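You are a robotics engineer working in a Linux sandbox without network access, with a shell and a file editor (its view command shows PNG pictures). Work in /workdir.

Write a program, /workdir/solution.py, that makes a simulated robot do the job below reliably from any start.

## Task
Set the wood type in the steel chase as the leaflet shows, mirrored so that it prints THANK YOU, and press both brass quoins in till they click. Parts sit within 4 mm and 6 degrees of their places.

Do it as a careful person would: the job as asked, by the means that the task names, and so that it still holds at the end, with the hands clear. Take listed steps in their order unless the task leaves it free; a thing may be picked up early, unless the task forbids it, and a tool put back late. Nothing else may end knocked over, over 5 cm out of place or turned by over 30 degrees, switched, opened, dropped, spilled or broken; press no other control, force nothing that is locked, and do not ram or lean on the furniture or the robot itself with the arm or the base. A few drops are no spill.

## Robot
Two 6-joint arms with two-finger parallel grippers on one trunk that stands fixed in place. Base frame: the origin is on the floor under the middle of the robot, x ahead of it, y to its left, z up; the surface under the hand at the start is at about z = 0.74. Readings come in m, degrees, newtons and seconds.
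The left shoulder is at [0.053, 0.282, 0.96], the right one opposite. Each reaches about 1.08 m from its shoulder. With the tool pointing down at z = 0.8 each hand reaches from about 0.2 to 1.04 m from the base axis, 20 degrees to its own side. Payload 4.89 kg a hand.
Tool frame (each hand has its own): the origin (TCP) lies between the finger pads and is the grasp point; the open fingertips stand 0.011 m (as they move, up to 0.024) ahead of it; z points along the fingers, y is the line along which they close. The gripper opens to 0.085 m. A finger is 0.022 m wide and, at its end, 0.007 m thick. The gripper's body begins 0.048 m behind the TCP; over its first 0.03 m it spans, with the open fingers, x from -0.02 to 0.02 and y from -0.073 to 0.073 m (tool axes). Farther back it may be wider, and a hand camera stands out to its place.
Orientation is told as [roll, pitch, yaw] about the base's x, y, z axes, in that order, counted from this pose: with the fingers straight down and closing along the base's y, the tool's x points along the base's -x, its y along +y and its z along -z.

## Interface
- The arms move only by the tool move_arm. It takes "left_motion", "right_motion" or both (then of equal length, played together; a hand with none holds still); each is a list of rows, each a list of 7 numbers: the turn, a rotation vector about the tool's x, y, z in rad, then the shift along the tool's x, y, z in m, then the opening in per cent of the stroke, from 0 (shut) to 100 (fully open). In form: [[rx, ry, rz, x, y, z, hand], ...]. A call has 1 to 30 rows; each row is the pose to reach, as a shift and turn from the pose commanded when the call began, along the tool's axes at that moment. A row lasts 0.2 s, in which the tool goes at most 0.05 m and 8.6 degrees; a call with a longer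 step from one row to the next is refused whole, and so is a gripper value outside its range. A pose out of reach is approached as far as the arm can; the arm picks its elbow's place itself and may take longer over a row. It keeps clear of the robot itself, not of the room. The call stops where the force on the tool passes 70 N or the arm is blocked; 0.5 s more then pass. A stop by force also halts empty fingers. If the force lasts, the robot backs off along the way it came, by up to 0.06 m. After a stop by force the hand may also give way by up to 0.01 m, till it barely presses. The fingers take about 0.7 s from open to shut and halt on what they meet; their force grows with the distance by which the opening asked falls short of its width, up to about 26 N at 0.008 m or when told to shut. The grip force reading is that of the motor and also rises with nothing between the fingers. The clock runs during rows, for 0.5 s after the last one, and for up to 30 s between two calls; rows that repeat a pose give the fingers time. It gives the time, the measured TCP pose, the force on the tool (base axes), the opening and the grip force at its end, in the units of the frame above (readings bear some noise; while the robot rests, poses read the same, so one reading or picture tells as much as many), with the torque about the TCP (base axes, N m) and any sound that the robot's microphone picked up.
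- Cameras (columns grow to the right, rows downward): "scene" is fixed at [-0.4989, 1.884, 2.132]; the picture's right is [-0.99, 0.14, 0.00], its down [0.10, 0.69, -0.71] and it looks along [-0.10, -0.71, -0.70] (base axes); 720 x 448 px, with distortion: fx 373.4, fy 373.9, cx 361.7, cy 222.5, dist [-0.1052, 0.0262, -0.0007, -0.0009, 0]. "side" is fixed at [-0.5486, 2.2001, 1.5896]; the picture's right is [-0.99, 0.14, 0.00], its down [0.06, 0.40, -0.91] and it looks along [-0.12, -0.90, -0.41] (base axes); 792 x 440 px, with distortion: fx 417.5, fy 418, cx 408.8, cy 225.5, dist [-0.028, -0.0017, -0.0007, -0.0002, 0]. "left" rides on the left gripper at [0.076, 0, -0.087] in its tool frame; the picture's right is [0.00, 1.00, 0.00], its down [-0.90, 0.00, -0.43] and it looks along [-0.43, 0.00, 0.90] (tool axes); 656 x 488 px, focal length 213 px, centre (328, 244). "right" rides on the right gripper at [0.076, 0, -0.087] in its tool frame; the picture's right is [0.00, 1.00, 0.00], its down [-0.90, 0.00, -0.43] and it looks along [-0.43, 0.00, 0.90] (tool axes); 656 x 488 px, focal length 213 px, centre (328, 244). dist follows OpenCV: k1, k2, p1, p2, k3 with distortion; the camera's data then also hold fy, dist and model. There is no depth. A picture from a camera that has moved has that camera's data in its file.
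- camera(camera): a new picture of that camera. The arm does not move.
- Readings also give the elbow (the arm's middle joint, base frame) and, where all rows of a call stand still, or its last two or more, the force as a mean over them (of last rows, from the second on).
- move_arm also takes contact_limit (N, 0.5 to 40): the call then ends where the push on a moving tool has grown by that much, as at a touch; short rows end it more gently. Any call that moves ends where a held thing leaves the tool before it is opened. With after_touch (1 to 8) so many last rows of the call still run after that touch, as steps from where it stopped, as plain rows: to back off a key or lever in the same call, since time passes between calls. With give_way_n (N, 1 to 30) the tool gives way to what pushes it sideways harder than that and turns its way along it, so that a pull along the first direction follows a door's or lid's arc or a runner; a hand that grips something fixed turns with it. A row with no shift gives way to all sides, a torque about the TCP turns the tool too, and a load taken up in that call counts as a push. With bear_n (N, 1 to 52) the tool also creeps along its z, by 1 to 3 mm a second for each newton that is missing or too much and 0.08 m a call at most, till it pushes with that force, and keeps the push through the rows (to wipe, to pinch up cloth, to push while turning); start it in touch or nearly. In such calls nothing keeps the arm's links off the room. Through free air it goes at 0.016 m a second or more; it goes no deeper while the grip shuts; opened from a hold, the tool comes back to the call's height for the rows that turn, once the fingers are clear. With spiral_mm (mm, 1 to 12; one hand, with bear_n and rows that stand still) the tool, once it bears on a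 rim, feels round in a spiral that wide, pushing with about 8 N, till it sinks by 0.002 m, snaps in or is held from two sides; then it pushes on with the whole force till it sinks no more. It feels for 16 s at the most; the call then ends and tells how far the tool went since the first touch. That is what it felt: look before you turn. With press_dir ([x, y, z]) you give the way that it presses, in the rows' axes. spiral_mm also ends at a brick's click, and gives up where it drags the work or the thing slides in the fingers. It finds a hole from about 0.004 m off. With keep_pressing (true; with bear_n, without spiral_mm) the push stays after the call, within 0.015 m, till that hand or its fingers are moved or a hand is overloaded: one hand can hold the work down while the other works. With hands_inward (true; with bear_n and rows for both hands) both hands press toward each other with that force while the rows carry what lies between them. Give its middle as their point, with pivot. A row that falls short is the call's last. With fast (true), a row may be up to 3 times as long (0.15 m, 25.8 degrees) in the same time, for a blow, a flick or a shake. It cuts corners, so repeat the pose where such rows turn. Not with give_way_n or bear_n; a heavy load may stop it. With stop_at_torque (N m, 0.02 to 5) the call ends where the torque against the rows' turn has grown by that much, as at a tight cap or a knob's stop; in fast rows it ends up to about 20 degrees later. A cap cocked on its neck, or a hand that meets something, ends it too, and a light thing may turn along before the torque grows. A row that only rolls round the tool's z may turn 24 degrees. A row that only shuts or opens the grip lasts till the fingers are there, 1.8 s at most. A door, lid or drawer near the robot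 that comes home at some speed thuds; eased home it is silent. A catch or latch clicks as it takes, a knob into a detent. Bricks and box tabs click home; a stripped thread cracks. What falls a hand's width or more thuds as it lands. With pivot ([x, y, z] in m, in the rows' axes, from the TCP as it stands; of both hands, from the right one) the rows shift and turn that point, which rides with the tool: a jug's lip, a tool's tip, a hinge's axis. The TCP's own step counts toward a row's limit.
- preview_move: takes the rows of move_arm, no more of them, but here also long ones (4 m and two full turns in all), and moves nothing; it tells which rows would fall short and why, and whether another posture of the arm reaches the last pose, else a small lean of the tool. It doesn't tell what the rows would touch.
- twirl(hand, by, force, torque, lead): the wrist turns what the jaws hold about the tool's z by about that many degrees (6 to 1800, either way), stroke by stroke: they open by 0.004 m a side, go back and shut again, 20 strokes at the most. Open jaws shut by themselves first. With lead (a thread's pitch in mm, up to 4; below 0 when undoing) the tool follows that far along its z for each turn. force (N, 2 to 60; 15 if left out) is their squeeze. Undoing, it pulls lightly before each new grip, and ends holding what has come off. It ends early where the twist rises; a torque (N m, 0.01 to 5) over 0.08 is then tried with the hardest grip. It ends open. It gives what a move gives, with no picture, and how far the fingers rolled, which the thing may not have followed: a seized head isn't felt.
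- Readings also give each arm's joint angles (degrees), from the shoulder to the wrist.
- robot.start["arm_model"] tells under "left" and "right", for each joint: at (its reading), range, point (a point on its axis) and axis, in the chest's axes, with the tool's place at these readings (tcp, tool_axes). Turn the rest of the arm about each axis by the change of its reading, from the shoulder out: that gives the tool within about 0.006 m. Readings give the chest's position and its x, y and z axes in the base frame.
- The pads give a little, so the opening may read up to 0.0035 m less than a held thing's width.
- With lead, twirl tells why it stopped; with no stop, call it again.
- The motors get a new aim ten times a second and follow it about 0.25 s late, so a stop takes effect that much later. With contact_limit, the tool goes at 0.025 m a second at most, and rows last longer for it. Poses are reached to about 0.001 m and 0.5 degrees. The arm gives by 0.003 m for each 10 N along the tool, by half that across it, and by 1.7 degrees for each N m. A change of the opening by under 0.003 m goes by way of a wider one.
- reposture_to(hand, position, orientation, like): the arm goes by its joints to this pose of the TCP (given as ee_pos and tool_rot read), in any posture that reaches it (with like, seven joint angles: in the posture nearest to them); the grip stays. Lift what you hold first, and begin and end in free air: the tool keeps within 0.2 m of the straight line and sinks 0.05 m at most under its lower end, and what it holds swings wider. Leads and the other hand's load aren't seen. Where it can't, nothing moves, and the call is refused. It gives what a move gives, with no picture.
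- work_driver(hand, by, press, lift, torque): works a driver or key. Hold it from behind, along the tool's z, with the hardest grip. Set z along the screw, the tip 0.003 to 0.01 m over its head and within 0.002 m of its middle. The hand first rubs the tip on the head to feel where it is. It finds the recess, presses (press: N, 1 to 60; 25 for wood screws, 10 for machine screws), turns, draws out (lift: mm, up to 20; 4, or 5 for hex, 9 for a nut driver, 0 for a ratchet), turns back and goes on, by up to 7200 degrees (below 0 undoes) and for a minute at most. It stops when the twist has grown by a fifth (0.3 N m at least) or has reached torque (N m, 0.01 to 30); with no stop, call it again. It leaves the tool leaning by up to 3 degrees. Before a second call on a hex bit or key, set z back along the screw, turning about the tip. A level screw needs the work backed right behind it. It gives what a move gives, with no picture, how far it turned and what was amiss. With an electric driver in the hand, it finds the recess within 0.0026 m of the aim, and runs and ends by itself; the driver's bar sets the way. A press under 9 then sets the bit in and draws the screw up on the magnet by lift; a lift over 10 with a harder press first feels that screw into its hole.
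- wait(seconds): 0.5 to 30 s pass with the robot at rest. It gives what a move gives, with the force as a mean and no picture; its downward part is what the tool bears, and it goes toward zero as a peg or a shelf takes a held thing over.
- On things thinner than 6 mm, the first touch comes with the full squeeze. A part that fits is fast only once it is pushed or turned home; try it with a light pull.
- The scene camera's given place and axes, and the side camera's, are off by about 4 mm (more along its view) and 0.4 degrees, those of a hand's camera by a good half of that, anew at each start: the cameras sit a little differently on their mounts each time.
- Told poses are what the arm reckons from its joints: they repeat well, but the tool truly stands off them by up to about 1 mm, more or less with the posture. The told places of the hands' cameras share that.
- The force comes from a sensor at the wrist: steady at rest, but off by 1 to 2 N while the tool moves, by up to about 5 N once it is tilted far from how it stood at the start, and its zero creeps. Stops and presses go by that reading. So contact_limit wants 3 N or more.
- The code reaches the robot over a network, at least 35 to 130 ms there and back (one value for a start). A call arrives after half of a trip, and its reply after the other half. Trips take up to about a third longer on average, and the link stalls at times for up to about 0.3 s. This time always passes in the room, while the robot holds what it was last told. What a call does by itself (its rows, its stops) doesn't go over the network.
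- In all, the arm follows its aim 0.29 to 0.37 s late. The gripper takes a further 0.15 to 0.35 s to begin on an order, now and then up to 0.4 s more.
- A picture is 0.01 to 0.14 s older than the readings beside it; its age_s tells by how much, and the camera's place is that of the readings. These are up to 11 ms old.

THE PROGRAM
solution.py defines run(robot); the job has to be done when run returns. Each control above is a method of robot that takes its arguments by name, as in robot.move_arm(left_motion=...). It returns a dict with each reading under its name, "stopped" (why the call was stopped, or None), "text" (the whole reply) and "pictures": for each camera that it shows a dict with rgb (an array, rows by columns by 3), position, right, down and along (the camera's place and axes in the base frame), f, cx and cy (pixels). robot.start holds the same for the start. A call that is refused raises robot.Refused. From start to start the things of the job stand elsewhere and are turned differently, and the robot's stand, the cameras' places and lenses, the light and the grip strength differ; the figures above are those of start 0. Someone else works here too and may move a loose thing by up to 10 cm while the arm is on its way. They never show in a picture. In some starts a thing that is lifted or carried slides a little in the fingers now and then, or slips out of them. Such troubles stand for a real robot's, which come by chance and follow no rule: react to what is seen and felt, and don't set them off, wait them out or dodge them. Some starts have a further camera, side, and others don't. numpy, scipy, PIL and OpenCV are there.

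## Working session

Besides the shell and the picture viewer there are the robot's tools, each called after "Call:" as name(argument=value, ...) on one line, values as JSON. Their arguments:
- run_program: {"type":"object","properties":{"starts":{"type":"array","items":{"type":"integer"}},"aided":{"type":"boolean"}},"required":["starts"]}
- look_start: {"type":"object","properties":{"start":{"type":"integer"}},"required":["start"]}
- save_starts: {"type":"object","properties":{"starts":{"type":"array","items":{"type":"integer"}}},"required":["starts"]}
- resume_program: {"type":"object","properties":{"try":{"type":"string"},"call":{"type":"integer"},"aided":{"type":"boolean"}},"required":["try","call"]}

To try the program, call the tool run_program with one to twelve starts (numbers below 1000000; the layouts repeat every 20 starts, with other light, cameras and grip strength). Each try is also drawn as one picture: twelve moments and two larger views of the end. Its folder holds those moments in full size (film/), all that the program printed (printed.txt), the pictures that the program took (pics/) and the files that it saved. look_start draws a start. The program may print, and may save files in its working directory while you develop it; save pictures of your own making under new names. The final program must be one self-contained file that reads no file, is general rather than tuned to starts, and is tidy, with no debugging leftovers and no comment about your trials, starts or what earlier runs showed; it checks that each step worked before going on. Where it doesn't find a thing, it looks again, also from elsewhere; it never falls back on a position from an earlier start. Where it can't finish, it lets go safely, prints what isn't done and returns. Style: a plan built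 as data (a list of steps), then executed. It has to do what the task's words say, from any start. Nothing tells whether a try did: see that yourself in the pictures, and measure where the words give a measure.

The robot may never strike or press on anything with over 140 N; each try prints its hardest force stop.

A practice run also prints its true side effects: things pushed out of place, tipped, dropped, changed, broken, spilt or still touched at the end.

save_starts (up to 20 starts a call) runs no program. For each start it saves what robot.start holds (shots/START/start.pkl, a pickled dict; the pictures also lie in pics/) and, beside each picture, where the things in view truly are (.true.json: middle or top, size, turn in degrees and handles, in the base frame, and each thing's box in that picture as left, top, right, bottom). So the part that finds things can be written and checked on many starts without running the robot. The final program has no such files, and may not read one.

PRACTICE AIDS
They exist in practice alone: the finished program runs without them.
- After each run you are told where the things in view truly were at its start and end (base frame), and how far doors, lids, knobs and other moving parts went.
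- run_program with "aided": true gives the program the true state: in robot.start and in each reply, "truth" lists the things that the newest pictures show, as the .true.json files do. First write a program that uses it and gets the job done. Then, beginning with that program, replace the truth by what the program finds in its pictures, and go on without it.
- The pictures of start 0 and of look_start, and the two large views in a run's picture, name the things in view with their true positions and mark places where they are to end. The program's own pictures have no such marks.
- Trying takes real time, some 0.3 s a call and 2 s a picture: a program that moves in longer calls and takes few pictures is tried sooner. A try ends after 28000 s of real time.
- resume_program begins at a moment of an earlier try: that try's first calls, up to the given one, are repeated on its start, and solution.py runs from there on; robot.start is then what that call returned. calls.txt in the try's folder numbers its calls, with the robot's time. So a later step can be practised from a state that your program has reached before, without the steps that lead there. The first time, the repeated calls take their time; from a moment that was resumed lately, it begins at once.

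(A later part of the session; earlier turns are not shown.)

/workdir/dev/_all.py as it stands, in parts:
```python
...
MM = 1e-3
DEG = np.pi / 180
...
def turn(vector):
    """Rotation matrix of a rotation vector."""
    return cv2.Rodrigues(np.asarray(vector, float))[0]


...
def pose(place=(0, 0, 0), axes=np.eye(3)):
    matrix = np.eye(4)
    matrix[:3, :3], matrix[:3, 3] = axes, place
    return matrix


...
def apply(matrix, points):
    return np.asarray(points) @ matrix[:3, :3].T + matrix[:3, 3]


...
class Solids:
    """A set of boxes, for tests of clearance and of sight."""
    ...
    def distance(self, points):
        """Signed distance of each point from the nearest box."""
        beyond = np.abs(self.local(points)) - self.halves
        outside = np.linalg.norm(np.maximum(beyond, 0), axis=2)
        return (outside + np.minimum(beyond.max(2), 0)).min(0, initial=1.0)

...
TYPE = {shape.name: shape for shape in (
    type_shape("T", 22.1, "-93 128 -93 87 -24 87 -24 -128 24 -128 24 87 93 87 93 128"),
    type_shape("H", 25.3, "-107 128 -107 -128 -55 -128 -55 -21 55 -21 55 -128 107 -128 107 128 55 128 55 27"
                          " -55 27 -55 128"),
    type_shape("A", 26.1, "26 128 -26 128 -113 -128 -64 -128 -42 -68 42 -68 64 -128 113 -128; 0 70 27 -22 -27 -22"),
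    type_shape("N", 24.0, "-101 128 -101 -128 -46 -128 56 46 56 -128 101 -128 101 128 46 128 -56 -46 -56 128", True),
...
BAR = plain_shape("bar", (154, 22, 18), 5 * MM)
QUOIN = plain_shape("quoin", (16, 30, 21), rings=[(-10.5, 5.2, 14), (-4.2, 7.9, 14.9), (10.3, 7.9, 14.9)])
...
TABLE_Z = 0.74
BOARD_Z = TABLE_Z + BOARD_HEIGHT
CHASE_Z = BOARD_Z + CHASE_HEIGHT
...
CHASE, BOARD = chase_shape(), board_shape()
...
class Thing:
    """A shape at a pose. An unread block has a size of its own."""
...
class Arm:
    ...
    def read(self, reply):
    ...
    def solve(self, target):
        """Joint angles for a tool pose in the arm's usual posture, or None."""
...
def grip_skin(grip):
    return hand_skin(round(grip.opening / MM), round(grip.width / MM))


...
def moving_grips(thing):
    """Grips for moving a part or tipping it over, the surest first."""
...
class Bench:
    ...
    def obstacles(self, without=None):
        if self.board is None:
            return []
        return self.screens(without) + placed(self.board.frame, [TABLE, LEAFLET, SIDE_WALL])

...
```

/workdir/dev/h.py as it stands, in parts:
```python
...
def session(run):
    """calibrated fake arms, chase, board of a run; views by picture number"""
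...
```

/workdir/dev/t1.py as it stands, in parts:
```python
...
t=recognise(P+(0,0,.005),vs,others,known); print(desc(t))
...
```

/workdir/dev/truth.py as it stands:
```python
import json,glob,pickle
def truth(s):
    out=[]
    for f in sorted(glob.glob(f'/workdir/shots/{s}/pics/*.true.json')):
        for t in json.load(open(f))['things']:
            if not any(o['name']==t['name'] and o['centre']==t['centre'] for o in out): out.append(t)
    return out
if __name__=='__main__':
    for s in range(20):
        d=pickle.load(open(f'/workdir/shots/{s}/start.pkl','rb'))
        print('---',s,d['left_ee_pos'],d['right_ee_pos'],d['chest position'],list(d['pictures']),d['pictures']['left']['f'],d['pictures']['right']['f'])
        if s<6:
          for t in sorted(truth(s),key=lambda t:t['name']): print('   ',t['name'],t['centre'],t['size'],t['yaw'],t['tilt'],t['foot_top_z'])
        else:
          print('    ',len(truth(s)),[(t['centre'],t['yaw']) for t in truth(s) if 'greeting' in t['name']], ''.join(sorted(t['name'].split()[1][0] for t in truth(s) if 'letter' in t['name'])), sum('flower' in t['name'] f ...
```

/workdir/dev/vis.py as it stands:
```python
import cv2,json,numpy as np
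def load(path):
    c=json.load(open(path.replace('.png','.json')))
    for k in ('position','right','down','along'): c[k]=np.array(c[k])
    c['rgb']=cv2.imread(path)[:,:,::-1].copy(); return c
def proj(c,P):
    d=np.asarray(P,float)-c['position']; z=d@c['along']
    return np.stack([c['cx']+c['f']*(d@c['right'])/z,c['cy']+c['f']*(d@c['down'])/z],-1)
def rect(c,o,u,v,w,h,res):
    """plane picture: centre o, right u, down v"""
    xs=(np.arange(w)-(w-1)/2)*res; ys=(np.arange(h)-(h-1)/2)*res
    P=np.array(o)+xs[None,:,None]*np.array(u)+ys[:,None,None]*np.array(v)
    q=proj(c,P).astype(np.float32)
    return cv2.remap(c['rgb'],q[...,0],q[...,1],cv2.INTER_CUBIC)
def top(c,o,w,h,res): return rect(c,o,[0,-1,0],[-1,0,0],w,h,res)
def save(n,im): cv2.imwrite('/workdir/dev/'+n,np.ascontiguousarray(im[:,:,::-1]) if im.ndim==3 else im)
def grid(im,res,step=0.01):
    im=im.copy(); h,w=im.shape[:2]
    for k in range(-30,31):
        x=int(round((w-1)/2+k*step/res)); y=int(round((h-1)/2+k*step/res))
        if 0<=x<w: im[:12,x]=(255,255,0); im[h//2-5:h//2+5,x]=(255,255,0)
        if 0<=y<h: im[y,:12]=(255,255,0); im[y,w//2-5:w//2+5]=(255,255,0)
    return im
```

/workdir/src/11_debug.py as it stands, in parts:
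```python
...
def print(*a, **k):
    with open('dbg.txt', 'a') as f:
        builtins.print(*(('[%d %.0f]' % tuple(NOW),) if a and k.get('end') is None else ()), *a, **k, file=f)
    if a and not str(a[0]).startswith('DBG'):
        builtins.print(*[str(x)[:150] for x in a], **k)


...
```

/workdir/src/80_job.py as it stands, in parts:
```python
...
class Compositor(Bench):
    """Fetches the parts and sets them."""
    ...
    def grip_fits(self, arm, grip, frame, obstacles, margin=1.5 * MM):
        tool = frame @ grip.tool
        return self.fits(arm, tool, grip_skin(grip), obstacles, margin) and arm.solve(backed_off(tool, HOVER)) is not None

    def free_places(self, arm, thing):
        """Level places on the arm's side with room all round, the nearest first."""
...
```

```bash
cd /workdir; cat dev/h.py dev/rep.sh; ls runs | tail -20; sed -n 1,140p runs/016_start8/dbg.txt | cut -c1-220
```

```text
"""offline harness"""
import sys,glob,json,pickle,time,re,os
sys.path.insert(0,'/workdir/dev')
src=''.join(open(f).read() for f in sorted(glob.glob('/workdir/src/[0-9]*.py')) if 'debug' not in f)+'\ndef describe(t): return desc(t)\n'
open('/workdir/dev/_all.py','w').write(src)
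exec(compile(src,'/workdir/dev/_all.py','exec'))
from vis import load,save,rect
from truth import truth
np.set_printoptions(precision=2,suppress=True,linewidth=200)
class FakeArm:
    def __init__(s,side): s.side=side; s.mount=np.eye(4); s.grey=np.zeros(2); s.opening=0.085; s.lift=0; s.sign=1 if side=='left' else -1
def views_of(run,arm): return [View(load(f),arm) for f in sorted(glob.glob(f'/workdir/runs/{run}/pics/*_{arm.side}.png'))]
def draw(view,things,centre=None,size=60,scale=4,others=[]):
    im=np.clip(view.rgb,0,255).astype(np.uint8)
    if centre is None: o=np.zeros(2); im=cv2.resize(im,None,fx=scale,fy=scale,interpolation=cv2.INTER_CUBIC)
    else:
        o=np.round(view.project(centre)-size/2)
        im=cv2.warpAffine(im,np.array([[scale,0,-o[0]*scale+(scale-1)/2],[0,scale,-o[1]*scale+(scale-1)/2]],float),(size*scale,size*scale),flags=cv2.INTER_CUBIC)
    for t in things:
        s=visible_edges(t,view,Solids(others))
        for p in s.pixels: cv2.circle(im,tuple(np.round((p-o)*scale+(scale-1)/2).astype(int)),1,(0,255,0),-1)
    return im
def tile(ims,cols):
    ims=list(ims)
    while len(ims)%cols: ims.append(ims[0]*0)
    return np.vstack([np.hstack(ims[i:i+cols]) for i in range(0,len(ims),cols)])
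def setup(s):
    d=pickle.load(open('/workdir/dev/cal.pkl','rb'))[s]; allv=[]
    for side in ('left','right'):
        A=FakeArm(side); A.mount,A.grey,cf=d[side]; allv+=views_of(f'006_start{s}',A)[1:]
    return allv,Thing(CHASE,cf),Thing(BOARD,d['board'])
def tilt_of(t): return np.degrees(np.arccos(np.clip(t.frame[2,2],-1,1)))
def desc(t): return f'{t.shape.name:6.6s} {(t.place*1000).round(1)} yaw {heading(t.frame)/DEG:6.1f} tilt {tilt_of(t):5.1f} s {t.score:.2f}'+(f' {(t.half*2000).round(1)}' if t.shape is BLANK else '')
def session(run):
    """calibrated fake arms, chase, board of a run; views by picture number"""
    arms={}; allv=[]; c=None
    for side in ('left','right'):
        A=arms[side]=FakeArm(side)
        fs=sorted(glob.glob(f'/workdir/runs/{run}/pics/*_{side}.png'),key=lambda f:int(os.path.basename(f).split('_')[0]))
        vs=[View(load(f),A) for f in fs[1:11 if side=='left' else 10]]
        if c is None: c=find_chase(vs.pop(0))
        c=calibrate(A,vs,c,0.3*MM); allv+=vs
    b=find_board(allv,c)
    files={int(os.path.basename(f).split('_')[0]):f for f in glob.glob(f'/workdir/runs/{run}/pics/*.png') if 'left' in f or 'right' in f}
    def get(n,opening=0.085):
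        A=arms['left' if 'left' in files[n] else 'right']; A.opening=opening
        return View(load(files[n]),A)
    return c,b,sorted(files),get,files
def near_pics(files,point,dist=0.2):
    out=[]
    for n in sorted(files):
        d=json.load(open(files[n].replace('.png','.json')))
        r=np.array(point)-d['position']
        if np.linalg.norm(r)<dist and unit(r)@d['along']>0.85: out.append(n)
    return out
#!/bin/sh
# summary of runs: rep.sh 013
for d in /workdir/runs/$1_*; do echo "== $d  $(tail -1 $d/calls.txt)"; grep -E "Setback|EVENT|preview|doubtful|Not done|is set|Error|Warn|spiral|Traceback" $d/dbg.txt | cut -c1-${2:-230}; done
010_start7
011_start0
011_start1
011_start7
011_start8
012_start1
013_start0
013_start2
013_start3
013_start6
013_start8
013_start9
014_start9
015_start9
016_start0
016_start2
016_start3
016_start6
016_start8
016_start9
[0 0] DBG STEP find the chase
[37 38] DBG floor left 0.0003167807552993951 t: 37.8
[72 75] DBG floor right 0.0003167807552993951 t: 74.9
[73 76] DBG STEP find the parts
[111 101] DBG found H      [ 652.9 -133.7  759. ] yaw  175.8 up [-0. -0.  1.] s 0.85 False
[111 101] DBG found O      [636.  260.2 759.2] yaw  124.5 up [-0. -0.  1.] s 0.87 True
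[111 101] DBG found A      [ 548.7 -122.2  759.2] yaw   29.3 up [0. 0. 1.] s 0.85 True
[111 101] DBG found L      [ 591.3 -325.1  749.7] yaw -178.4 up [-1. -0. -0.] s 0.69 True
[111 101] DBG found U      [716.8 145.2 759.1] yaw -148.3 up [-0.  0.  1.] s 0.86 True
[111 101] DBG found flower [ 437.7 -175.7  756.3] yaw -123.1 up [-0.22  0.3   0.93] s 0.89 True
[111 101] DBG found Y      [630.1 368.6 750.1] yaw -118.5 up [-0.  0.  1.] s 0.90 True
[111 101] DBG found E      [ 659.  -223.6  759. ] yaw   86.3 up [-0. -0.  1.] s 0.84 True
[111 101] DBG found L      [578.9 225.1 759.1] yaw  -84.2 up [0. 0. 1.] s 0.87 True
[111 101] DBG found flower [ 463.1 -279.6  759. ] yaw -143.2 up [0. 0. 1.] s 0.89 True
[111 101] DBG found K      [513.7 371.1 750.1] yaw   -6.3 up [-0. -0.  1.] s 0.88 True
[111 101] DBG found quoin  [ 698.3 -104.3  759.5] yaw  107.3 up [-0.  0.  1.] s 0.71 False
[111 101] DBG found N      [367.2 -14.8 750. ] yaw  131.5 up [ 0. -0.  1.] s 0.87 False
[111 101] DBG found quoin  [409.3  52.9 750. ] yaw  178.7 up [-0.06 -0.09  0.99] s 0.80 False
[111 101] DBG STEP lay the spacing bar
[111 101] DBG plan bar    [696.6   5.5 758. ] yaw   93.1 up [ 0. -0.  1.] s 0.85 True left [[-1.0, 0.0, -0.0, 0.0], [0.0, 1.0, -0.0, 0.0], [0.0, 0.0, -1.0, 0.02], [0.0, 0.0, 0.0, 1.0]] 0.03399995796675834 None
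[117 115] DBG pick bar    [697.1   5.3 758. ] yaw   92.9 up [-0. -0.  1.] s 0.96 True [ 0.5 -0.2  0. ]
[120 120] DBG closed 0.0218 0.02199995796675834 [ 0.3 -0.4  0.3] [ 0.4 -0.6  1.3]
[125 128] DBG held 0.0218 0.88 [ 0.75 -0.72  0.01] [-0.    0.03 -0.09]
[125 128] DBG held 0.0218 0.88 [ 0.73 -0.71  0.12] [-0.01  0.05 -0.11]
[125 128] DBG chase chase  [538.3   0.  763.9] yaw  -90.1 up [-0. -0.  1.] s 0.79 False
[127 130] DBG bar at [[1.0, -0.0029, -0.003, 0.0006], [0.0029, 1.0, -0.0018, 0.0004], [0.003, 0.0018, 1.0, 0.0126], [0.0, 0.0, 0.0, 1.0]]
[128 132] DBG bar foot -0.009837347404844569 t: 132.5 | stopped in row 9 (left hand): the force on the tool changed by as much as was asked; the commanded pose now lies on the row's line, as far along as the tool got
[134 137] DBG chase chase  [538.8  -0.  764.3] yaw  -89.9 up [-0. -0.  1.] s 0.84 False
DBG form bar [-0.1  0.2  0. ] 0.93 0.93; 
[134 137] DBG STEP set the T
[146 149] DBG found quoin  [409.8  52.8 750.6] yaw   -0.9 up [-0.  0. -1.] s 0.78 False
[160 166] DBG found N      [367.1 -14.  750. ] yaw  -49.1 up [-0.  0.  1.] s 0.75 True
[177 190] DBG found quoin  [ 698.5 -103.   759.4] yaw  108.1 up [-0. -0.  1.] s 0.75 False
[193 211] DBG found H      [ 652.7 -133.3  759. ] yaw  175.5 up [-0.  0.  1.] s 0.82 False
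[249 252] DBG found A      [ 549.1 -121.7  759.1] yaw   29.9 up [0. 0. 1.] s 0.82 True
[249 252] DBG found O      [636.  260.4 759.3] yaw  -55.9 up [ 0. -0.  1.] s 0.90 True
[249 252] DBG found H      [ 653.  -133.4  759. ] yaw  175.8 up [-0. -0.  1.] s 0.86 False
[249 252] DBG found L      [ 591.4 -325.1  749.8] yaw -178.7 up [-1.  0. -0.] s 0.66 True
[249 252] DBG found flower [ 438.  -175.3  755.9] yaw   57.3 up [ 0.21 -0.3   0.93] s 0.86 True
[249 252] DBG found N      [367.6 -14.1 750. ] yaw  -48.9 up [-0.  0.  1.] s 0.76 True
[249 252] DBG found E      [ 658.9 -223.3  759. ] yaw   85.8 up [-0. -0.  1.] s 0.85 True
[249 252] DBG found flower [ 463.2 -279.6  759.1] yaw   36.9 up [0. 0. 1.] s 0.86 True
[249 252] DBG found Y      [630.  368.7 750.1] yaw -118.2 up [-0.  0.  1.] s 0.90 True
[249 252] DBG found L      [578.9 225.3 759.2] yaw  -84.8 up [-0.  0.  1.] s 0.88 True
[249 252] DBG found K      [513.6 371.4 750.1] yaw   -5.9 up [-0. -0.  1.] s 0.87 True
[249 252] DBG found U      [717.2 145.1 759.1] yaw -147.9 up [-0. -0.  1.] s 0.88 False
[249 252] DBG found quoin  [409.4  53.1 750.5] yaw  178.6 up [-0.  0. -1.] s 0.76 False
[249 252] DBG found quoin  [ 698.6 -103.9  759.5] yaw  109.2 up [ 0. -0.  1.] s 0.68 False
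[267 282] DBG found quoin  [ 698.5 -103.1  759.4] yaw  108.0 up [-0. -0.  1.] s 0.75 False
[281 300] DBG found quoin  [409.7  53.1 750.6] yaw   -0.9 up [-0.  0. -1.] s 0.80 False
[297 323] DBG found U      [716.8 145.  759.2] yaw -146.6 up [ 0. -0.  1.] s 0.86 True
[314 346] DBG found H      [ 652.8 -133.1  759. ] yaw  175.6 up [-0.  0.  1.] s 0.79 False
[314 346] Setback at 'set the T': no loose T is to be seen
[318 353] DBG chase chase  [539.    1.3 764.1] yaw  -90.1 up [-0.  0.  1.] s 0.78 False
[318 353] DBG STEP set the T
[374 389] DBG found A      [ 549.2 -121.5  759. ] yaw   29.6 up [0. 0. 1.] s 0.84 True
[374 389] DBG found H      [ 653.  -133.6  759. ] yaw  175.8 up [-0. -0.  1.] s 0.84 False
[374 389] DBG found O      [636.  260.3 759.1] yaw  124.0 up [0. 0. 1.] s 0.88 True
[374 389] DBG found flower [ 438.2 -175.2  755.1] yaw   57.0 up [ 0.21 -0.3   0.93] s 0.85 True
[374 389] DBG found E      [ 659.  -223.3  759. ] yaw   85.9 up [-0. -0.  1.] s 0.82 True
[374 389] DBG found unread [ 591.2 -324.9  751. ] yaw    2.0 up [-0. -0.  1.] s 0.72 False
[374 389] DBG found U      [717.1 145.7 759.2] yaw -147.7 up [ 0. -0.  1.] s 0.86 True
[374 389] DBG found N      [367.1 -14.6 750. ] yaw  -48.0 up [-0. -0.  1.] s 0.79 True
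[374 389] DBG found flower [ 462.9 -279.6  759. ] yaw   37.1 up [ 0. -0.  1.] s 0.92 True
[374 389] DBG found L      [578.9 225.4 759.2] yaw  -85.0 up [-0. -0.  1.] s 0.88 True
[374 389] DBG found Y      [630.  368.9 750.2] yaw -118.0 up [0. 0. 1.] s 0.90 True
[374 389] DBG found K      [513.9 371.1 750.1] yaw   -6.5 up [-0.  0.  1.] s 0.86 True
[374 389] DBG found quoin  [409.7  53.8 750.5] yaw   -1.3 up [-0. -0. -1.] s 0.74 False
[374 389] DBG found quoin  [ 698.8 -103.6  759.5] yaw  108.7 up [0. 0. 1.] s 0.71 False
[392 419] DBG found T      [ 591.1 -324.6  751. ] yaw -177.9 up [ 1.  0. -0.] s 0.76 True
[392 419] DBG plan T      [ 591.1 -324.6  751. ] yaw -177.9 up [ 1.  0. -0.] s 0.76 True right [[0.0, 0.0, -1.0, 0.021], [-0.0, 1.0, 0.0, 0.0], [1.0, 0.0, 0.0, 0.002], [0.0, 0.0, 0.0, 1.0]] 0.042000022222565575 [[0.0, -1
[398 424] DBG pick T      [ 590.9 -324.8  751. ] yaw -178.2 up [ 1. -0. -0.] s 0.85 True [-0.2 -0.2  0.1]
[402 430] DBG closed 0.03 0.03000002222256558 [-0.4 -0.3  0. ] [-0.9 -0.4  0.3]
[423 457] DBG found T      [ 589.  -348.6  750.9] yaw -179.4 up [ 1. -0. -0.] s 0.74 True
[423 457] DBG plan T      [ 589.  -348.6  750.9] yaw -179.4 up [ 1. -0. -0.] s 0.74 True right [[0.0, 0.0, -1.0, 0.021], [1.0, 0.0, 0.0, 0.0], [0.0, -1.0, 0.0, 0.002], [0.0, 0.0, 0.0, 1.0]] 0.035000009970170345 [[0.0, -1
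[429 465] DBG pick T      [ 589.  -348.5  751. ] yaw -179.9 up [1. 0. 0.] s 0.82 True [-0.   0.1  0.1]
[434 471] DBG closed 0.023 0.02300000997017035 [ 0.   0.9 -0.4] [-0.4  0.3  0.7]
[455 496] DBG found T      [ 589.6 -348.   750.9] yaw  179.1 up [ 1. -0. -0.] s 0.77 True
[455 496] DBG plan T      [ 589.6 -348.   750.9] yaw  179.1 up [ 1. -0. -0.] s 0.77 True right [[0.0, 0.0, -1.0, 0.021], [1.0, 0.0, 0.0, 0.0], [0.0, -1.0, 0.0, 0.002], [0.0, 0.0, 0.0, 1.0]] 0.035000020847757246 [[0.0, -1
[461 504] DBG pick T      [ 589.5 -348.1  751. ] yaw  178.8 up [ 1. -0. -0.] s 0.83 True [-0.1 -0.1  0.1]
[466 510] DBG closed 0.023 0.023000020847757242 [ 0.3  0.5 -0.1] [-0.6  0.1  0.9]
[487 535] DBG found T      [ 589.3 -348.3  750.9] yaw  179.6 up [ 1.  0. -0.] s 0.76 True
[487 535] DBG plan T      [ 589.3 -348.3  750.9] yaw  179.6 up [ 1.  0. -0.] s 0.76 True right [[0.0, 0.0, -1.0, 0.021], [1.0, 0.0, 0.0, 0.0], [0.0, -1.0, 0.0, 0.002], [0.0, 0.0, 0.0, 1.0]] 0.03500000458983818 [[0.0, -1.
[493 542] DBG pick T      [ 589.1 -348.3  751. ] yaw  179.4 up [ 1. -0. -0.] s 0.85 True [-0.2 -0.   0.1]
[497 548] DBG closed 0.023 0.023000004589838176 [-0.3  0.5  0.1] [-0.7  0.1  1.1]
[518 573] DBG found T      [ 589.6 -348.4  750.9] yaw -180.0 up [ 1.  0. -0.] s 0.76 True
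[518 573] DBG plan T      [ 589.6 -348.4  750.9] yaw -180.0 up [ 1.  0. -0.] s 0.76 True right [[0.0, 0.0, -1.0, 0.021], [1.0, 0.0, 0.0, 0.0], [0.0, -1.0, 0.0, 0.002], [0.0, 0.0, 0.0, 1.0]] 0.03499999053783285 [[0.0, -1.
[524 580] DBG pick T      [ 589.6 -348.1  751. ] yaw  179.9 up [ 1. -0. -0.] s 0.90 True [0.  0.3 0.1]
[527 584] DBG closed 0.023 0.02299999053783285 [ 0.8 -0.4  0.1] [0.  0.6 0.9]
[548 609] DBG found T      [ 589.  -347.8  750.9] yaw  179.5 up [ 1. -0. -0.] s 0.73 True
[548 609] DBG plan T      [ 589.  -347.8  750.9] yaw  179.5 up [ 1. -0. -0.] s 0.73 True right [[0.0, 0.0, -1.0, 0.021], [1.0, 0.0, 0.0, 0.0], [0.0, -1.0, 0.0, 0.002], [0.0, 0.0, 0.0, 1.0]] 0.03500000323522416 [[0.0, -1.
[554 617] DBG pick T      [ 589.  -347.7  751.1] yaw  179.2 up [ 1. -0. -0.] s 0.83 True [-0.   0.1  0.1]
[557 622] DBG closed 0.023 0.02300000323522416 [-0.4 -0.2 -0.1] [-0.1  0.  -0.3]
[578 648] DBG found T      [ 589.7 -348.3  750.9] yaw  179.8 up [ 1.  0. -0.] s 0.74 True
[578 648] DBG plan T      [ 589.7 -348.3  750.9] yaw  179.8 up [ 1.  0. -0.] s 0.74 True right [[0.0, 0.0, -1.0, 0.021], [1.0, 0.0, 0.0, 0.0], [0.0, -1.0, 0.0, 0.002], [0.0, 0.0, 0.0, 1.0]] 0.03500000184918042 [[0.0, -1.
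[584 654] DBG pick T      [ 589.6 -348.2  751. ] yaw  179.5 up [ 1.  0. -0.] s 0.84 True [-0.1  0.1  0.1]
[587 659] DBG closed 0.023 0.023000001849180423 [-0.2 -1.  -0.5] [-0.6  0.6 -0.2]
[608 684] DBG found T      [ 589.2 -347.6  751. ] yaw  179.8 up [ 1. -0. -0.] s 0.74 True
[608 684] DBG plan T      [ 589.2 -347.6  751. ] yaw  179.8 up [ 1. -0. -0.] s 0.74 True right [[0.0, 0.0, -1.0, 0.021], [1.0, 0.0, 0.0, 0.0], [0.0, -1.0, 0.0, 0.002], [0.0, 0.0, 0.0, 1.0]] 0.03500000608635394 [[0.0, -1.
[614 691] DBG pick T      [ 589.1 -347.4  751. ] yaw  179.6 up [ 1.  0. -0.] s 0.82 True [-0.   0.2  0.1]
[617 696] DBG closed 0.023 0.02300000608635394 [-0.   0.2  0.2] [-0.6  0.2  0.7]
[622 702] Setback at 'set the T': the T will not stand upright
[625 705] DBG chase chase  [538.8   1.8 764.1] yaw  -90.0 up [-0.  0.  1.] s 0.74 False
[625 705] DBG STEP set the T
[641 723] DBG found T      [ 589.  -348.5  750.9] yaw -179.9 up [ 1. -0.  0.] s 0.77 True
[641 723] DBG plan T      [ 589.  -348.5  750.9] yaw -179.9 up [ 1. -0.  0.] s 0.77 True right [[0.0, 0.0, -1.0, 0.021], [1.0, 0.0, 0.0, 0.0], [0.0, -1.0, 0.0, 0.002], [0.0, 0.0, 0.0, 1.0]] 0.03500000903111964 [[0.0, -1.
[647 731] DBG pick T      [ 589.  -348.3  751.1] yaw  179.7 up [ 1. -0. -0.] s 0.86 True [-0.   0.1  0.1]
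[651 736] DBG closed 0.023 0.02300000903111964 [-0.1  0.5  0.7] [-1.2 -0.3  0.5]
[672 760] DBG found T      [ 588.9 -344.2  750.9] yaw  179.3 up [ 1. -0. -0.] s 0.75 True
[672 760] DBG plan T      [ 588.9 -344.2  750.9] yaw  179.3 up [ 1. -0. -0.] s 0.75 True right [[0.0, 0.0, -1.0, 0.021], [1.0, 0.0, 0.0, 0.0], [0.0, -1.0, 0.0, 0.002], [0.0, 0.0, 0.0, 1.0]] 0.03500002339551534 [[0.0, -1.
[678 768] DBG pick T      [ 588.8 -344.3  751. ] yaw  179.4 up [ 1. -0. -0.] s 0.88 True [-0.1 -0.   0.1]
[681 773] DBG closed 0.023 0.02300002339551534 [-0.8 -0.3 -0.3] [-0.5  0.   0.6]
[702 798] DBG found T      [ 589.3 -347.2  751. ] yaw  179.7 up [ 1. -0. -0.] s 0.76 True
[702 798] DBG plan T      [ 589.3 -347.2  751. ] yaw  179.7 up [ 1. -0. -0.] s 0.76 True right [[0.0, 0.0, -1.0, 0.021], [1.0, 0.0, 0.0, 0.0], [0.0, -1.0, 0.0, 0.002], [0.0, 0.0, 0.0, 1.0]] 0.0349999908131437 [[0.0, -1.0
[708 806] DBG pick T      [ 589.4 -347.   751. ] yaw  179.1 up [ 1. -0.  0.] s 0.79 True [0.  0.3 0.1]
[712 811] DBG closed 0.023 0.022999990813143703 [-0.6  0.7  0.2] [-0.2 -0.7  0.1]
[733 836] DBG found T      [ 588.8 -348.   750.9] yaw  179.8 up [ 1. -0. -0.] s 0.79 True
[733 836] DBG plan T      [ 588.8 -348.   750.9] yaw  179.8 up [ 1. -0. -0.] s 0.79 True right [[0.0, 0.0, -1.0, 0.021], [1.0, 0.0, 0.0, 0.0], [0.0, -1.0, 0.0, 0.002], [0.0, 0.0, 0.0, 1.0]] 0.0350000071315842 [[0.0, -1.0
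[739 844] DBG pick T      [ 588.7 -348.   751. ] yaw  179.1 up [ 1. -0. -0.] s 0.85 True [-0.1 -0.   0.1]
[743 849] DBG closed 0.023 0.023000007131584198 [-0.1 -0.3 -0.4] [-0.5  0.   0.8]
[764 874] DBG found T      [ 589.  -347.4  750.9] yaw -179.7 up [ 1. -0. -0.] s 0.75 True
[764 874] DBG plan T      [ 589.  -347.4  750.9] yaw -179.7 up [ 1. -0. -0.] s 0.75 True right [[0.0, 0.0, -1.0, 0.021], [1.0, 0.0, 0.0, 0.0], [0.0, -1.0, 0.0, 0.002], [0.0, 0.0, 0.0, 1.0]] 0.035000012205277486 [[0.0, -1
[770 882] DBG pick T      [ 588.9 -347.6  751. ] yaw  179.7 up [ 1. -0. -0.] s 0.80 True [-0.1 -0.2  0.1]
[773 886] DBG closed 0.023 0.02300001220527749 [-0.2  0.3 -0.6] [-1.  -0.5  0.9]
[794 911] DBG found T      [ 589.4 -347.5  751. ] yaw  180.0 up [ 1.  0. -0.] s 0.73 True
[794 911] DBG plan T      [ 589.4 -347.5  751. ] yaw  180.0 up [ 1.  0. -0.] s 0.73 True right [[0.0, 0.0, -1.0, 0.021], [1.0, 0.0, 0.0, 0.0], [0.0, -1.0, 0.0, 0.002], [0.0, 0.0, 0.0, 1.0]] 0.03500001180402944 [[0.0, -1.
[800 918] DBG pick T      [ 589.4 -347.6  751.1] yaw  179.5 up [ 1. -0. -0.] s 0.83 True [ 0.  -0.1  0.1]
[803 923] DBG closed 0.023 0.023000011804029434 [-0.1  0.2  0.6] [ 0.1 -0.6  0.5]
[824 948] DBG found T      [ 588.7 -347.6  751. ] yaw -179.7 up [ 1.  0. -0.] s 0.75 False
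[824 948] DBG plan T      [ 588.7 -347.6  751. ] yaw -179.7 up [ 1.  0. -0.] s 0.75 True right [[0.0, 0.0, -1.0, 0.021], [1.0, 0.0, 0.0, 0.0], [0.0, -1.0, 0.0, 0.002], [0.0, 0.0, 0.0, 1.0]] 0.03500001044013858 [[0.0, -1.
[830 955] DBG pick T      [ 588.6 -347.5  751. ] yaw  179.7 up [ 1.  0. -0.] s 0.83 True [-0.1  0.1  0.1]
[833 960] DBG closed 0.023 0.023000010440138583 [-0.4  0.2 -0.2] [-0.6  0.2  0.6]
[854 985] DBG found T      [ 589.  -347.6  750.9] yaw  179.7 up [ 1.  0. -0.] s 0.76 True
[854 985] DBG plan T      [ 589.  -347.6  750.9] yaw  179.7 up [ 1.  0. -0.] s 0.76 True right [[0.0, 0.0, -1.0, 0.021], [1.0, 0.0, 0.0, 0.0], [0.0, -1.0, 0.0, 0.002], [0.0, 0.0, 0.0, 1.0]] 0.03500000598337722 [[0.0, -1.
[860 993] DBG pick T      [ 588.9 -347.7  751. ] yaw  179.6 up [ 1. -0.  0.] s 0.84 True [-0.1 -0.1  0.2]
[863 997] DBG closed 0.023 0.02300000598337722 [-0.3 -0.  -0.4] [-0.2  0.1  1.1]
[868 1004] Setback at 'set the T': the T will not stand upright
[871 1006] DBG chase chase  [538.7   1.6 764. ] yaw  -90.0 up [-0.  0.  1.] s 0.80 False
[871 1006] DBG STEP set the T
[887 1025] DBG found T      [ 589.2 -347.9  750.9] yaw  179.5 up [1. 0. 0.] s 0.76 True
```

```bash
cd /workdir; ls shots shots/8 shots/8/pics; cat dev/truth.py; python3 - <<'E'
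import json
d=json.load(open('/workdir/shots/8/pics/000_scene.true.json'))
print(json.dumps(d)[:3500])
E
ls dev
```

```text
shots:
0
1
10
11
12
13
14
15
16
17
18
19
2
3
4
5
6
7
8
9

shots/8:
pics
start.pkl

shots/8/pics:
000_left.json
000_left.png
000_left.true.json
000_right.json
000_right.png
000_right.true.json
000_scene.json
000_scene.png
000_scene.true.json
000_side.json
000_side.png
000_side.true.json
import json,glob,pickle
def truth(s):
    out=[]
    for f in sorted(glob.glob(f'/workdir/shots/{s}/pics/*.true.json')):
        for t in json.load(open(f))['things']:
            if not any(o['name']==t['name'] and o['centre']==t['centre'] for o in out): out.append(t)
    return out
if __name__=='__main__':
    for s in range(20):
        d=pickle.load(open(f'/workdir/shots/{s}/start.pkl','rb'))
        print('---',s,d['left_ee_pos'],d['right_ee_pos'],d['chest position'],list(d['pictures']),d['pictures']['left']['f'],d['pictures']['right']['f'])
        if s<6:
          for t in sorted(truth(s),key=lambda t:t['name']): print('   ',t['name'],t['centre'],t['size'],t['yaw'],t['tilt'],t['foot_top_z'])
        else:
          print('    ',len(truth(s)),[(t['centre'],t['yaw']) for t in truth(s) if 'greeting' in t['name']], ''.join(sorted(t['name'].split()[1][0] for t in truth(s) if 'letter' in t['name'])), sum('flower' in t['name'] for t in truth(s)), set(t['tilt'] for t in truth(s)))
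{"time_s": 0.0, "things": [{"name": "spacing bar", "centre": [0.697, 0.005, 0.758], "size": [0.154, 0.022, 0.018], "yaw": -87.0, "tilt": 0, "foot_top_z": [0.749, 0.767], "box": [136, 175, 148, 189]}, {"name": "letter t block", "centre": [0.591, -0.327, 0.751], "size": [0.022, 0.03, 0.023], "yaw": -35.0, "tilt": 90, "foot_top_z": [0.74, 0.762]}, {"name": "letter h block", "centre": [0.653, -0.135, 0.761], "size": [0.025, 0.03, 0.023], "yaw": 176.0, "tilt": 0, "foot_top_z": [0.749, 0.772], "box": [153, 169, 159, 173]}, {"name": "letter a block", "centre": [0.549, -0.123, 0.761], "size": [0.026, 0.03, 0.023], "yaw": 30.0, "tilt": 0, "foot_top_z": [0.749, 0.772]}, {"name": "letter n block", "centre": [0.367, -0.015, 0.752], "size": [0.024, 0.03, 0.023], "yaw": -49.0, "tilt": 0, "foot_top_z": [0.74, 0.763], "box": [188, 176, 194, 182]}, {"name": "letter k block", "centre": [0.514, 0.371, 0.752], "size": [0.023, 0.03, 0.023], "yaw": -6.0, "tilt": 0, "foot_top_z": [0.74, 0.763], "box": [144, 210, 151, 215]}, {"name": "flower type block", "centre": [0.463, -0.281, 0.761], "size": [0.021, 0.03, 0.023], "yaw": 37.0, "tilt": 0, "foot_top_z": [0.749, 0.772]}, {"name": "letter y block", "centre": [0.63, 0.368, 0.752], "size": [0.027, 0.03, 0.023], "yaw": -118.0, "tilt": 0, "foot_top_z": [0.74, 0.763], "box": [124, 210, 132, 216]}, {"name": "letter o block", "centre": [0.636, 0.26, 0.761], "size": [0.028, 0.03, 0.023], "yaw": -56.0, "tilt": 0, "foot_top_z": [0.749, 0.772], "box": [131, 199, 138, 205]}, {"name": "letter u block", "centre": [0.717, 0.145, 0.761], "size": [0.025, 0.03, 0.023], "yaw": -148.0, "tilt": 0, "foot_top_z": [0.749, 0.772], "box": [127, 189, 132, 195]}, {"name": "flower type block", "centre": [0.438, -0.177, 0.757], "size": [0.021, 0.03, 0.023], "yaw": -123.0, "tilt":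 22, "foot_top_z": [0.739, 0.775]}, {"name": "brass quoin", "centre": [0.41, 0.053, 0.75], "size": [0.016, 0.03, 0.021], "yaw": -1.0, "tilt": 180, "foot_top_z": [0.74, 0.761]}, {"name": "brass quoin", "centre": [0.699, -0.105, 0.759], "size": [0.016, 0.03, 0.021], "yaw": 108.0, "tilt": 0, "foot_top_z": [0.749, 0.77]}, {"name": "letter e block", "centre": [0.659, -0.225, 0.761], "size": [0.021, 0.03, 0.023], "yaw": 86.0, "tilt": 0, "foot_top_z": [0.749, 0.772]}, {"name": "letter l block", "centre": [0.579, 0.225, 0.761], "size": [0.019, 0.03, 0.023], "yaw": -85.0, "tilt": 0, "foot_top_z": [0.749, 0.772], "box": [142, 196, 149, 201]}, {"name": "steel chase", "centre": [0.539, 0.0, 0.756], "size": [0.174, 0.116, 0.015], "yaw": -90.0, "tilt": 0, "foot_top_z": [0.749, 0.764], "box": [152, 173, 178, 188]}]}
_all.py
a.png
b.png
c.png
cal.pkl
cal_explore.py
glyphs_explore.py
h.py
k7_left.npy
k7_right.npy
k8_left.npy
k8_right.npy
l004.png
l007.png
l009.png
l011.png
l013.png
l016.png
lib0.py
lib1.py
m.png
m0.png
m1.py
m12.png
m16.png
m4.png
m8.png
measure.py
measure2.py
mont.py
o1.txt
o2.txt
rep.sh
t1.py
t_blue.py
t_cache.py
t_cal.py
t_dims.py
t_full.py
t_rail.py
t_rec.py
t_sol.py
t_wall.py
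t_wide.py
tmp.png
truth.py
vis.py
warm_explore.py
```

```bash
cd /workdir; python3 - <<'E'
import sys; sys.path.insert(0,'dev')
from truth import truth
for s in range(20):
    T=truth(s)
    ch=[t for t in T if 'chase' in t['name']]
    print(s,len(T),'chase',ch[0]['centre'] if ch else None, [(t['name'].replace('letter ','').replace(' block',''),t['centre'],t['yaw'],t['tilt']) for t in T if t['tilt']>2])
E
cat dev/t1.py | head -50; tail -30 runs/016_start8/printed.txt | cut -c1-250
```

```text
0 16 chase None []
1 16 chase [0.539, 0.0, 0.756] [('h', [0.487, -0.315, 0.756], 52.0, 18), ('flower type', [0.432, -0.126, 0.756], -112.0, 21), ('flower type', [0.414, -0.076, 0.75], 27.0, 90), ('brass quoin', [0.619, -0.332, 0.748], 66.0, 90)]
2 16 chase [0.539, 0.0, 0.756] [('spacing bar', [0.6, 0.304, 0.757], 19.0, 15), ('o', [0.432, -0.119, 0.756], -101.0, 21), ('u', [0.6, -0.313, 0.756], -9.0, 25)]
3 16 chase [0.539, 0.0, 0.756] [('flower type', [0.525, -0.315, 0.756], 22.0, 23)]
4 16 chase [0.539, 0.0, 0.756] []
5 16 chase [0.539, 0.0, 0.756] []
6 16 chase [0.539, 0.0, 0.756] [('a', [0.418, -0.008, 0.753], 28.0, 90)]
7 16 chase [0.539, -0.05, 0.756] []
8 16 chase [0.539, 0.0, 0.756] [('t', [0.591, -0.327, 0.751], -35.0, 90), ('flower type', [0.438, -0.177, 0.757], -123.0, 22), ('brass quoin', [0.41, 0.053, 0.75], -1.0, 180)]
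9 16 chase [0.539, 0.0, 0.756] [('t', [0.427, -0.165, 0.751], -168.0, 90), ('h', [0.509, -0.331, 0.752], 71.0, 90), ('y', [0.531, 0.314, 0.756], -74.0, 30), ('u', [0.578, -0.312, 0.757], 56.0, 26)]
10 16 chase None [('h', [0.435, -0.32, 0.757], -108.0, 25)]
11 16 chase [0.539, 0.05, 0.756] [('y', [0.699, 0.361, 0.757], 5.0, 29)]
12 16 chase None []
13 16 chase [0.539, 0.05, 0.756] [('h', [0.475, -0.276, 0.752], 21.0, 90), ('n', [0.576, 0.379, 0.752], -57.0, 90), ('brass quoin', [0.425, 0.19, 0.748], -152.0, 90)]
14 16 chase [0.539, -0.1, 0.756] []
15 16 chase [0.539, 0.0, 0.756] [('flower type', [0.461, -0.314, 0.756], 21.0, 23)]
16 16 chase None [('y', [0.439, 0.178, 0.757], -26.0, 23)]
17 16 chase None [('spacing bar', [0.429, 0.23, 0.756], 24.0, 6), ('h', [0.619, -0.315, 0.757], 39.0, 17), ('flower type', [0.434, -0.201, 0.756], 102.0, 22), ('y', [0.474, 0.314, 0.757], 134.0, 18), ('flower type', [0.428, -0.058, 0.75], -13.0, 90), ('brass quoin', [0.425, -0.108, 0.748], 172.0, 90)]
18 16 chase [0.539, 0.0, 0.756] [('h', [0.63, -0.319, 0.756], -16.0, 19), ('a', [0.434, 0.033, 0.756], 153.0, 34), ('u', [0.507, -0.318, 0.756], 164.0, 20), ('flower type', [0.46, -0.325, 0.75], -108.0, 90)]
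19 16 chase [0.539, 0.0, 0.756] [('y', [0.434, 0.222, 0.756], -111.0, 25)]
exec(open('/workdir/dev/h.py').read())
c,b,ns,get,files=session('013_start8')
P=np.array([.591,-.325,.751])
print(near_pics(files,P)[:40])
ids=near_pics(files,P,0.175)[:5]; print(ids)
vs=[get(n) for n in ids]
others=c.boxes+b.boxes; known=decor(b,c)
t=recognise(P+(0,0,.005),vs,others,known); print(desc(t))
best=ranked(refit(g,vs,others) for g in ranked(glyph_guesses(t if t.shape is BLANK else Thing(BLANK,t.frame,t.half/BLANK.half),vs))[:8])
for g in best: print(desc(g), legibility(g,vs,others), [round(fit(g,[v],others,leeway(.01,.01),(1.5,)).score,2) for v in vs])
save('tmp.png',tile([draw(v,[],P,70,4) for v in vs]+[draw(v,[best[0]],P,70,4,others) for v in vs],5))
Setback at 'set the T': no loose T is to be seen
Setback at 'set the T': the T will not stand upright
Setback at 'set the T': the T will not stand upright
Setback at 'set the T': the T will not stand upright
Setback at 'set the T': the T will not stand upright
Setback at 'set the T': the T will not stand upright
Not done: set the T; set the H; set the A; set the N; set the K; set the flower; set the Y; set the O; set the U; set the flower; proofread the type; 
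```

```bash
cd /workdir; cat > dev/plan.py <<'E'
exec(open('/workdir/dev/h.py').read())
class FakeRobot:
    def __init__(s,n): s.start=pickle.load(open(f'/workdir/shots/{n}/start.pkl','rb'))
NAMES={'spacing bar':BAR,'brass quoin':QUOIN,'flower type block':TYPE['flower']}
def world(n):
    C=Compositor(FakeRobot(n))
    T=truth(n)
    ch=[t for t in T if 'chase' in t['name'] or 'greeting' in t['name']][0]
    cy=ch['centre'][1]
    C.chase=Thing(CHASE,pose((0.539,cy,CHASE_Z),turn(-np.pi/2*Z)))
    C.board=Thing(BOARD,pose((BX,cy,BOARD_Z),turn(-np.pi/2*Z)))
    for t in T:
        if t is ch: continue
        sh=NAMES.get(t['name']) or TYPE[t['name'].split()[1].upper()]
        th=Thing(sh,pose(t['centre'],turn(t['yaw']*DEG*Z)),score=.9,sure=True)
        th.frame[2,3]-=1.5*MM*bool(sh.glyph); th.tilt=t['tilt']
        C.loose.append(th)
    return C
BX=0.589
E
cat > dev/t2.py <<'E'
exec(open('/workdir/dev/plan.py').read())
c,b,ns,get,files=session('016_start8')
print(b.frame, c.frame)
E
python3 dev/t2.py
```

```text
[[ 0.    1.   -0.    0.6 ]
 [-1.    0.   -0.    0.  ]
 [-0.    0.    1.    0.75]
 [ 0.    0.    0.    1.  ]] [[ 0.    1.    0.    0.54]
 [-1.    0.    0.    0.  ]
 [ 0.    0.    1.    0.76]
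 [ 0.    0.    0.    1.  ]]
```

```bash
cd /workdir; sed -i 's/^BX=0.589/BX=0.599/' dev/plan.py; cat > dev/t2.py <<'E'
exec(open('/workdir/dev/plan.py').read())
C=world(8)
T=[t for t in C.loose if t.shape.name=='T'][0]
T.frame=pose((.589,-.3486,.751),np.column_stack([Z,X,Y]))
for axes in (np.column_stack([Z,X,Y]),np.column_stack([Z,-X,-Y])):
  T.frame=pose((.589,-.3486,.751),axes)
  arm=C.arms[1]
  obst=C.obstacles(T)
  gs=moving_grips(T)
  print(len(gs))
  ok=[g for g in gs if C.grip_fits(arm,g,T.frame,obst,1.5*MM)]
  print(len(ok))
  for g in gs:
    tool=T.frame@g.tool
    if g.tool[2,2]<-0.3 and abs(g.tool[1,1])>.9: print(g.tool[:3,2],g.tool[:3,3]*1000,round(g.opening*1000),'clear %.1f'%(1000*Solids(obst).distance(apply(tool,grip_skin(g))).min()), 'table %.1f'%(1000*(apply(tool,grip_skin(g))[:,2].min()-TABLE_Z)), arm.solve(tool) is not None, any(g is o for o in ok))
  print(C.free_places(arm,T))
E
python3 dev/t2.py
```

```text
240
88
[-0.57  0.   -0.82] [11.9   0.   18.49] 42 clear -18.9 table -18.9 True False
[-0.82  0.   -0.57] [16.99  0.   13.4 ] 42 clear 2.2 table 2.2 True True
[-0.57  0.   -0.82] [11.9   0.   18.49] 42 clear 0.3 table 0.3 True False
[-0.82  0.   -0.57] [16.99  0.   13.4 ] 42 clear 2.2 table 2.2 True True
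[-0.57  0.   -0.82] [11.9   0.   18.49] 36 clear -18.9 table -18.9 True False
[-0.82  0.   -0.57] [16.99  0.   13.4 ] 36 clear 2.2 table 2.2 True True
[-0.57  0.   -0.82] [11.9   0.   18.49] 36 clear 0.3 table 0.3 True False
[-0.82  0.   -0.57] [16.99  0.   13.4 ] 36 clear 2.2 table 2.2 True True
[-0.57  0.   -0.82] [15.34  0.   23.41] 42 clear -15.4 table -15.4 True False
[-0.82  0.   -0.57] [21.91  0.   16.84] 42 clear 7.1 table 7.1 True True
[-0.57  0.   -0.82] [15.34  0.   23.41] 42 clear 3.7 table 3.7 True True
[-0.82  0.   -0.57] [21.91  0.   16.84] 42 clear 7.1 table 7.1 True True
[-0.57  0.   -0.82] [15.34  0.   23.41] 36 clear -15.4 table -15.4 True False
[-0.82  0.   -0.57] [21.91  0.   16.84] 36 clear 7.1 table 7.1 True True
[-0.57  0.   -0.82] [15.34  0.   23.41] 36 clear 3.7 table 3.7 True True
[-0.82  0.   -0.57] [21.91  0.   16.84] 36 clear 7.1 table 7.1 True True
[-0.57  0.   -0.82] [ 6.16  0.   22.51] 42 clear -24.6 table -24.6 True False
[-0.82  0.   -0.57] [21.01  0.    7.66] 42 clear 6.2 table 6.2 True True
[-0.57  0.   -0.82] [17.63  0.   14.48] 42 clear 6.0 table 6.0 True True
[-0.82  0.   -0.57] [12.98  0.   19.13] 42 clear -1.8 table -1.8 True False
[-0.57  0.   -0.82] [ 6.16  0.   22.51] 36 clear -24.6 table -24.6 True False
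[-0.82  0.   -0.57] [21.01  0.    7.66] 36 clear 6.2 table 6.2 True True
[-0.57  0.   -0.82] [17.63  0.   14.48] 36 clear 6.0 table 6.0 True True
[-0.82  0.   -0.57] [12.98  0.   19.13] 36 clear -1.8 table -1.8 True False
[-0.57  0.   -0.82] [ 9.61  0.   27.42] 42 clear -21.2 table -21.2 True False
[-0.82  0.   -0.57] [25.92  0.   11.11] 42 clear 11.2 table 11.2 True True
[-0.57  0.   -0.82] [21.07  0.   19.39] 42 clear 9.4 table 9.4 True True
[-0.82  0.   -0.57] [17.89  0.   22.57] 42 clear 3.1 table 3.1 True True
[-0.57  0.   -0.82] [ 9.61  0.   27.42] 36 clear -21.2 table -21.2 True False
[-0.82  0.   -0.57] [25.92  0.   11.11] 36 clear 11.2 table 11.2 True True
[-0.57  0.   -0.82] [21.07  0.   19.39] 36 clear 9.4 table 9.4 True True
[-0.82  0.   -0.57] [17.89  0.   22.57] 36 clear 3.1 table 3.1 True True
[-0.57  0.   -0.82] [17.63  0.   14.48] 42 clear -13.1 table -13.1 True False
[-0.82  0.   -0.57] [12.98  0.   19.13] 42 clear -1.8 table -1.8 True False
[-0.57  0.   -0.82] [ 6.16  0.   22.51] 42 clear -5.5 table -5.5 True False
[-0.82  0.   -0.57] [21.01  0.    7.66] 42 clear 6.2 table 6.2 True True
[-0.57  0.   -0.82] [17.63  0.   14.48] 36 clear -13.1 table -13.1 True False
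[-0.82  0.   -0.57] [12.98  0.   19.13] 36 clear -1.8 table -1.8 True False
[-0.57  0.   -0.82] [ 6.16  0.   22.51] 36 clear -5.5 table -5.5 True False
[-0.82  0.   -0.57] [21.01  0.    7.66] 36 clear 6.2 table 6.2 True True
[-0.57  0.   -0.82] [21.07  0.   19.39] 42 clear -9.7 table -9.7 True False
[-0.82  0.   -0.57] [17.89  0.   22.57] 42 clear 3.1 table 3.1 True True
[-0.57  0.   -0.82] [ 9.61  0.   27.42] 42 clear -2.0 table -2.0 True False
[-0.82  0.   -0.57] [25.92  0.   11.11] 42 clear 11.2 table 11.2 True True
[-0.57  0.   -0.82] [21.07  0.   19.39] 36 clear -9.7 table -9.7 True False
[-0.82  0.   -0.57] [17.89  0.   22.57] 36 clear 3.1 table 3.1 True True
[-0.57  0.   -0.82] [ 9.61  0.   27.42] 36 clear -2.0 table -2.0 True False
[-0.82  0.   -0.57] [25.92  0.   11.11] 36 clear 11.2 table 11.2 True True
[array([ 0.59, -0.35,  0.74]), array([ 0.52, -0.35,  0.74]), array([ 0.66, -0.35,  0.74]), array([ 0.58, -0.25,  0.75])]
240
88
[-0.57  0.   -0.82] [11.9   0.   18.49] 42 clear -18.9 table -18.9 True False
[-0.82  0.   -0.57] [16.99  0.   13.4 ] 42 clear 2.2 table 2.2 True False
[-0.57  0.   -0.82] [11.9   0.   18.49] 42 clear 0.3 table 0.3 True False
[-0.82  0.   -0.57] [16.99  0.   13.4 ] 42 clear 2.2 table 2.2 True False
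[-0.57  0.   -0.82] [11.9   0.   18.49] 36 clear -18.9 table -18.9 True False
[-0.82  0.   -0.57] [16.99  0.   13.4 ] 36 clear 2.2 table 2.2 True False
[-0.57  0.   -0.82] [11.9   0.   18.49] 36 clear 0.3 table 0.3 True False
[-0.82  0.   -0.57] [16.99  0.   13.4 ] 36 clear 2.2 table 2.2 True False
[-0.57  0.   -0.82] [15.34  0.   23.41] 42 clear -15.4 table -15.4 True False
[-0.82  0.   -0.57] [21.91  0.   16.84] 42 clear 7.1 table 7.1 True False
[-0.57  0.   -0.82] [15.34  0.   23.41] 42 clear 3.7 table 3.7 True False
[-0.82  0.   -0.57] [21.91  0.   16.84] 42 clear 7.1 table 7.1 True False
[-0.57  0.   -0.82] [15.34  0.   23.41] 36 clear -15.4 table -15.4 True False
[-0.82  0.   -0.57] [21.91  0.   16.84] 36 clear 7.1 table 7.1 True False
[-0.57  0.   -0.82] [15.34  0.   23.41] 36 clear 3.7 table 3.7 True False
[-0.82  0.   -0.57] [21.91  0.   16.84] 36 clear 7.1 table 7.1 True False
[-0.57  0.   -0.82] [ 6.16  0.   22.51] 42 clear -24.6 table -24.6 True False
[-0.82  0.   -0.57] [21.01  0.    7.66] 42 clear 6.2 table 6.2 True False
[-0.57  0.   -0.82] [17.63  0.   14.48] 42 clear 6.0 table 6.0 True False
[-0.82  0.   -0.57] [12.98  0.   19.13] 42 clear -1.8 table -1.8 True False
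[-0.57  0.   -0.82] [ 6.16  0.   22.51] 36 clear -24.6 table -24.6 True False
[-0.82  0.   -0.57] [21.01  0.    7.66] 36 clear 6.2 table 6.2 True False
[-0.57  0.   -0.82] [17.63  0.   14.48] 36 clear 6.0 table 6.0 True False
[-0.82  0.   -0.57] [12.98  0.   19.13] 36 clear -1.8 table -1.8 True False
[-0.57  0.   -0.82] [ 9.61  0.   27.42] 42 clear -21.2 table -21.2 True False
[-0.82  0.   -0.57] [25.92  0.   11.11] 42 clear 11.2 table 11.2 True False
[-0.57  0.   -0.82] [21.07  0.   19.39] 42 clear 9.4 table 9.4 True False
[-0.82  0.   -0.57] [17.89  0.   22.57] 42 clear 3.1 table 3.1 True False
[-0.57  0.   -0.82] [ 9.61  0.   27.42] 36 clear -21.2 table -21.2 True False
[-0.82  0.   -0.57] [25.92  0.   11.11] 36 clear 11.2 table 11.2 True False
[-0.57  0.   -0.82] [21.07  0.   19.39] 36 clear 9.4 table 9.4 True False
[-0.82  0.   -0.57] [17.89  0.   22.57] 36 clear 3.1 table 3.1 True False
[-0.57  0.   -0.82] [17.63  0.   14.48] 42 clear -13.1 table -13.1 True False
[-0.82  0.   -0.57] [12.98  0.   19.13] 42 clear -1.8 table -1.8 True False
[-0.57  0.   -0.82] [ 6.16  0.   22.51] 42 clear -5.5 table -5.5 True False
[-0.82  0.   -0.57] [21.01  0.    7.66] 42 clear 6.2 table 6.2 True False
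[-0.57  0.   -0.82] [17.63  0.   14.48] 36 clear -13.1 table -13.1 True False
[-0.82  0.   -0.57] [12.98  0.   19.13] 36 clear -1.8 table -1.8 True False
[-0.57  0.   -0.82] [ 6.16  0.   22.51] 36 clear -5.5 table -5.5 True False
[-0.82  0.   -0.57] [21.01  0.    7.66] 36 clear 6.2 table 6.2 True False
[-0.57  0.   -0.82] [21.07  0.   19.39] 42 clear -9.7 table -9.7 True False
[-0.82  0.   -0.57] [17.89  0.   22.57] 42 clear 3.1 table 3.1 True False
[-0.57  0.   -0.82] [ 9.61  0.   27.42] 42 clear -2.0 table -2.0 True False
[-0.82  0.   -0.57] [25.92  0.   11.11] 42 clear 11.2 table 11.2 True False
[-0.57  0.   -0.82] [21.07  0.   19.39] 36 clear -9.7 table -9.7 True False
[-0.82  0.   -0.57] [17.89  0.   22.57] 36 clear 3.1 table 3.1 True False
[-0.57  0.   -0.82] [ 9.61  0.   27.42] 36 clear -2.0 table -2.0 True False
[-0.82  0.   -0.57] [25.92  0.   11.11] 36 clear 11.2 table 11.2 True False
[array([ 0.59, -0.35,  0.74]), array([ 0.52, -0.35,  0.74]), array([ 0.66, -0.35,  0.74]), array([ 0.58, -0.25,  0.75])]
```

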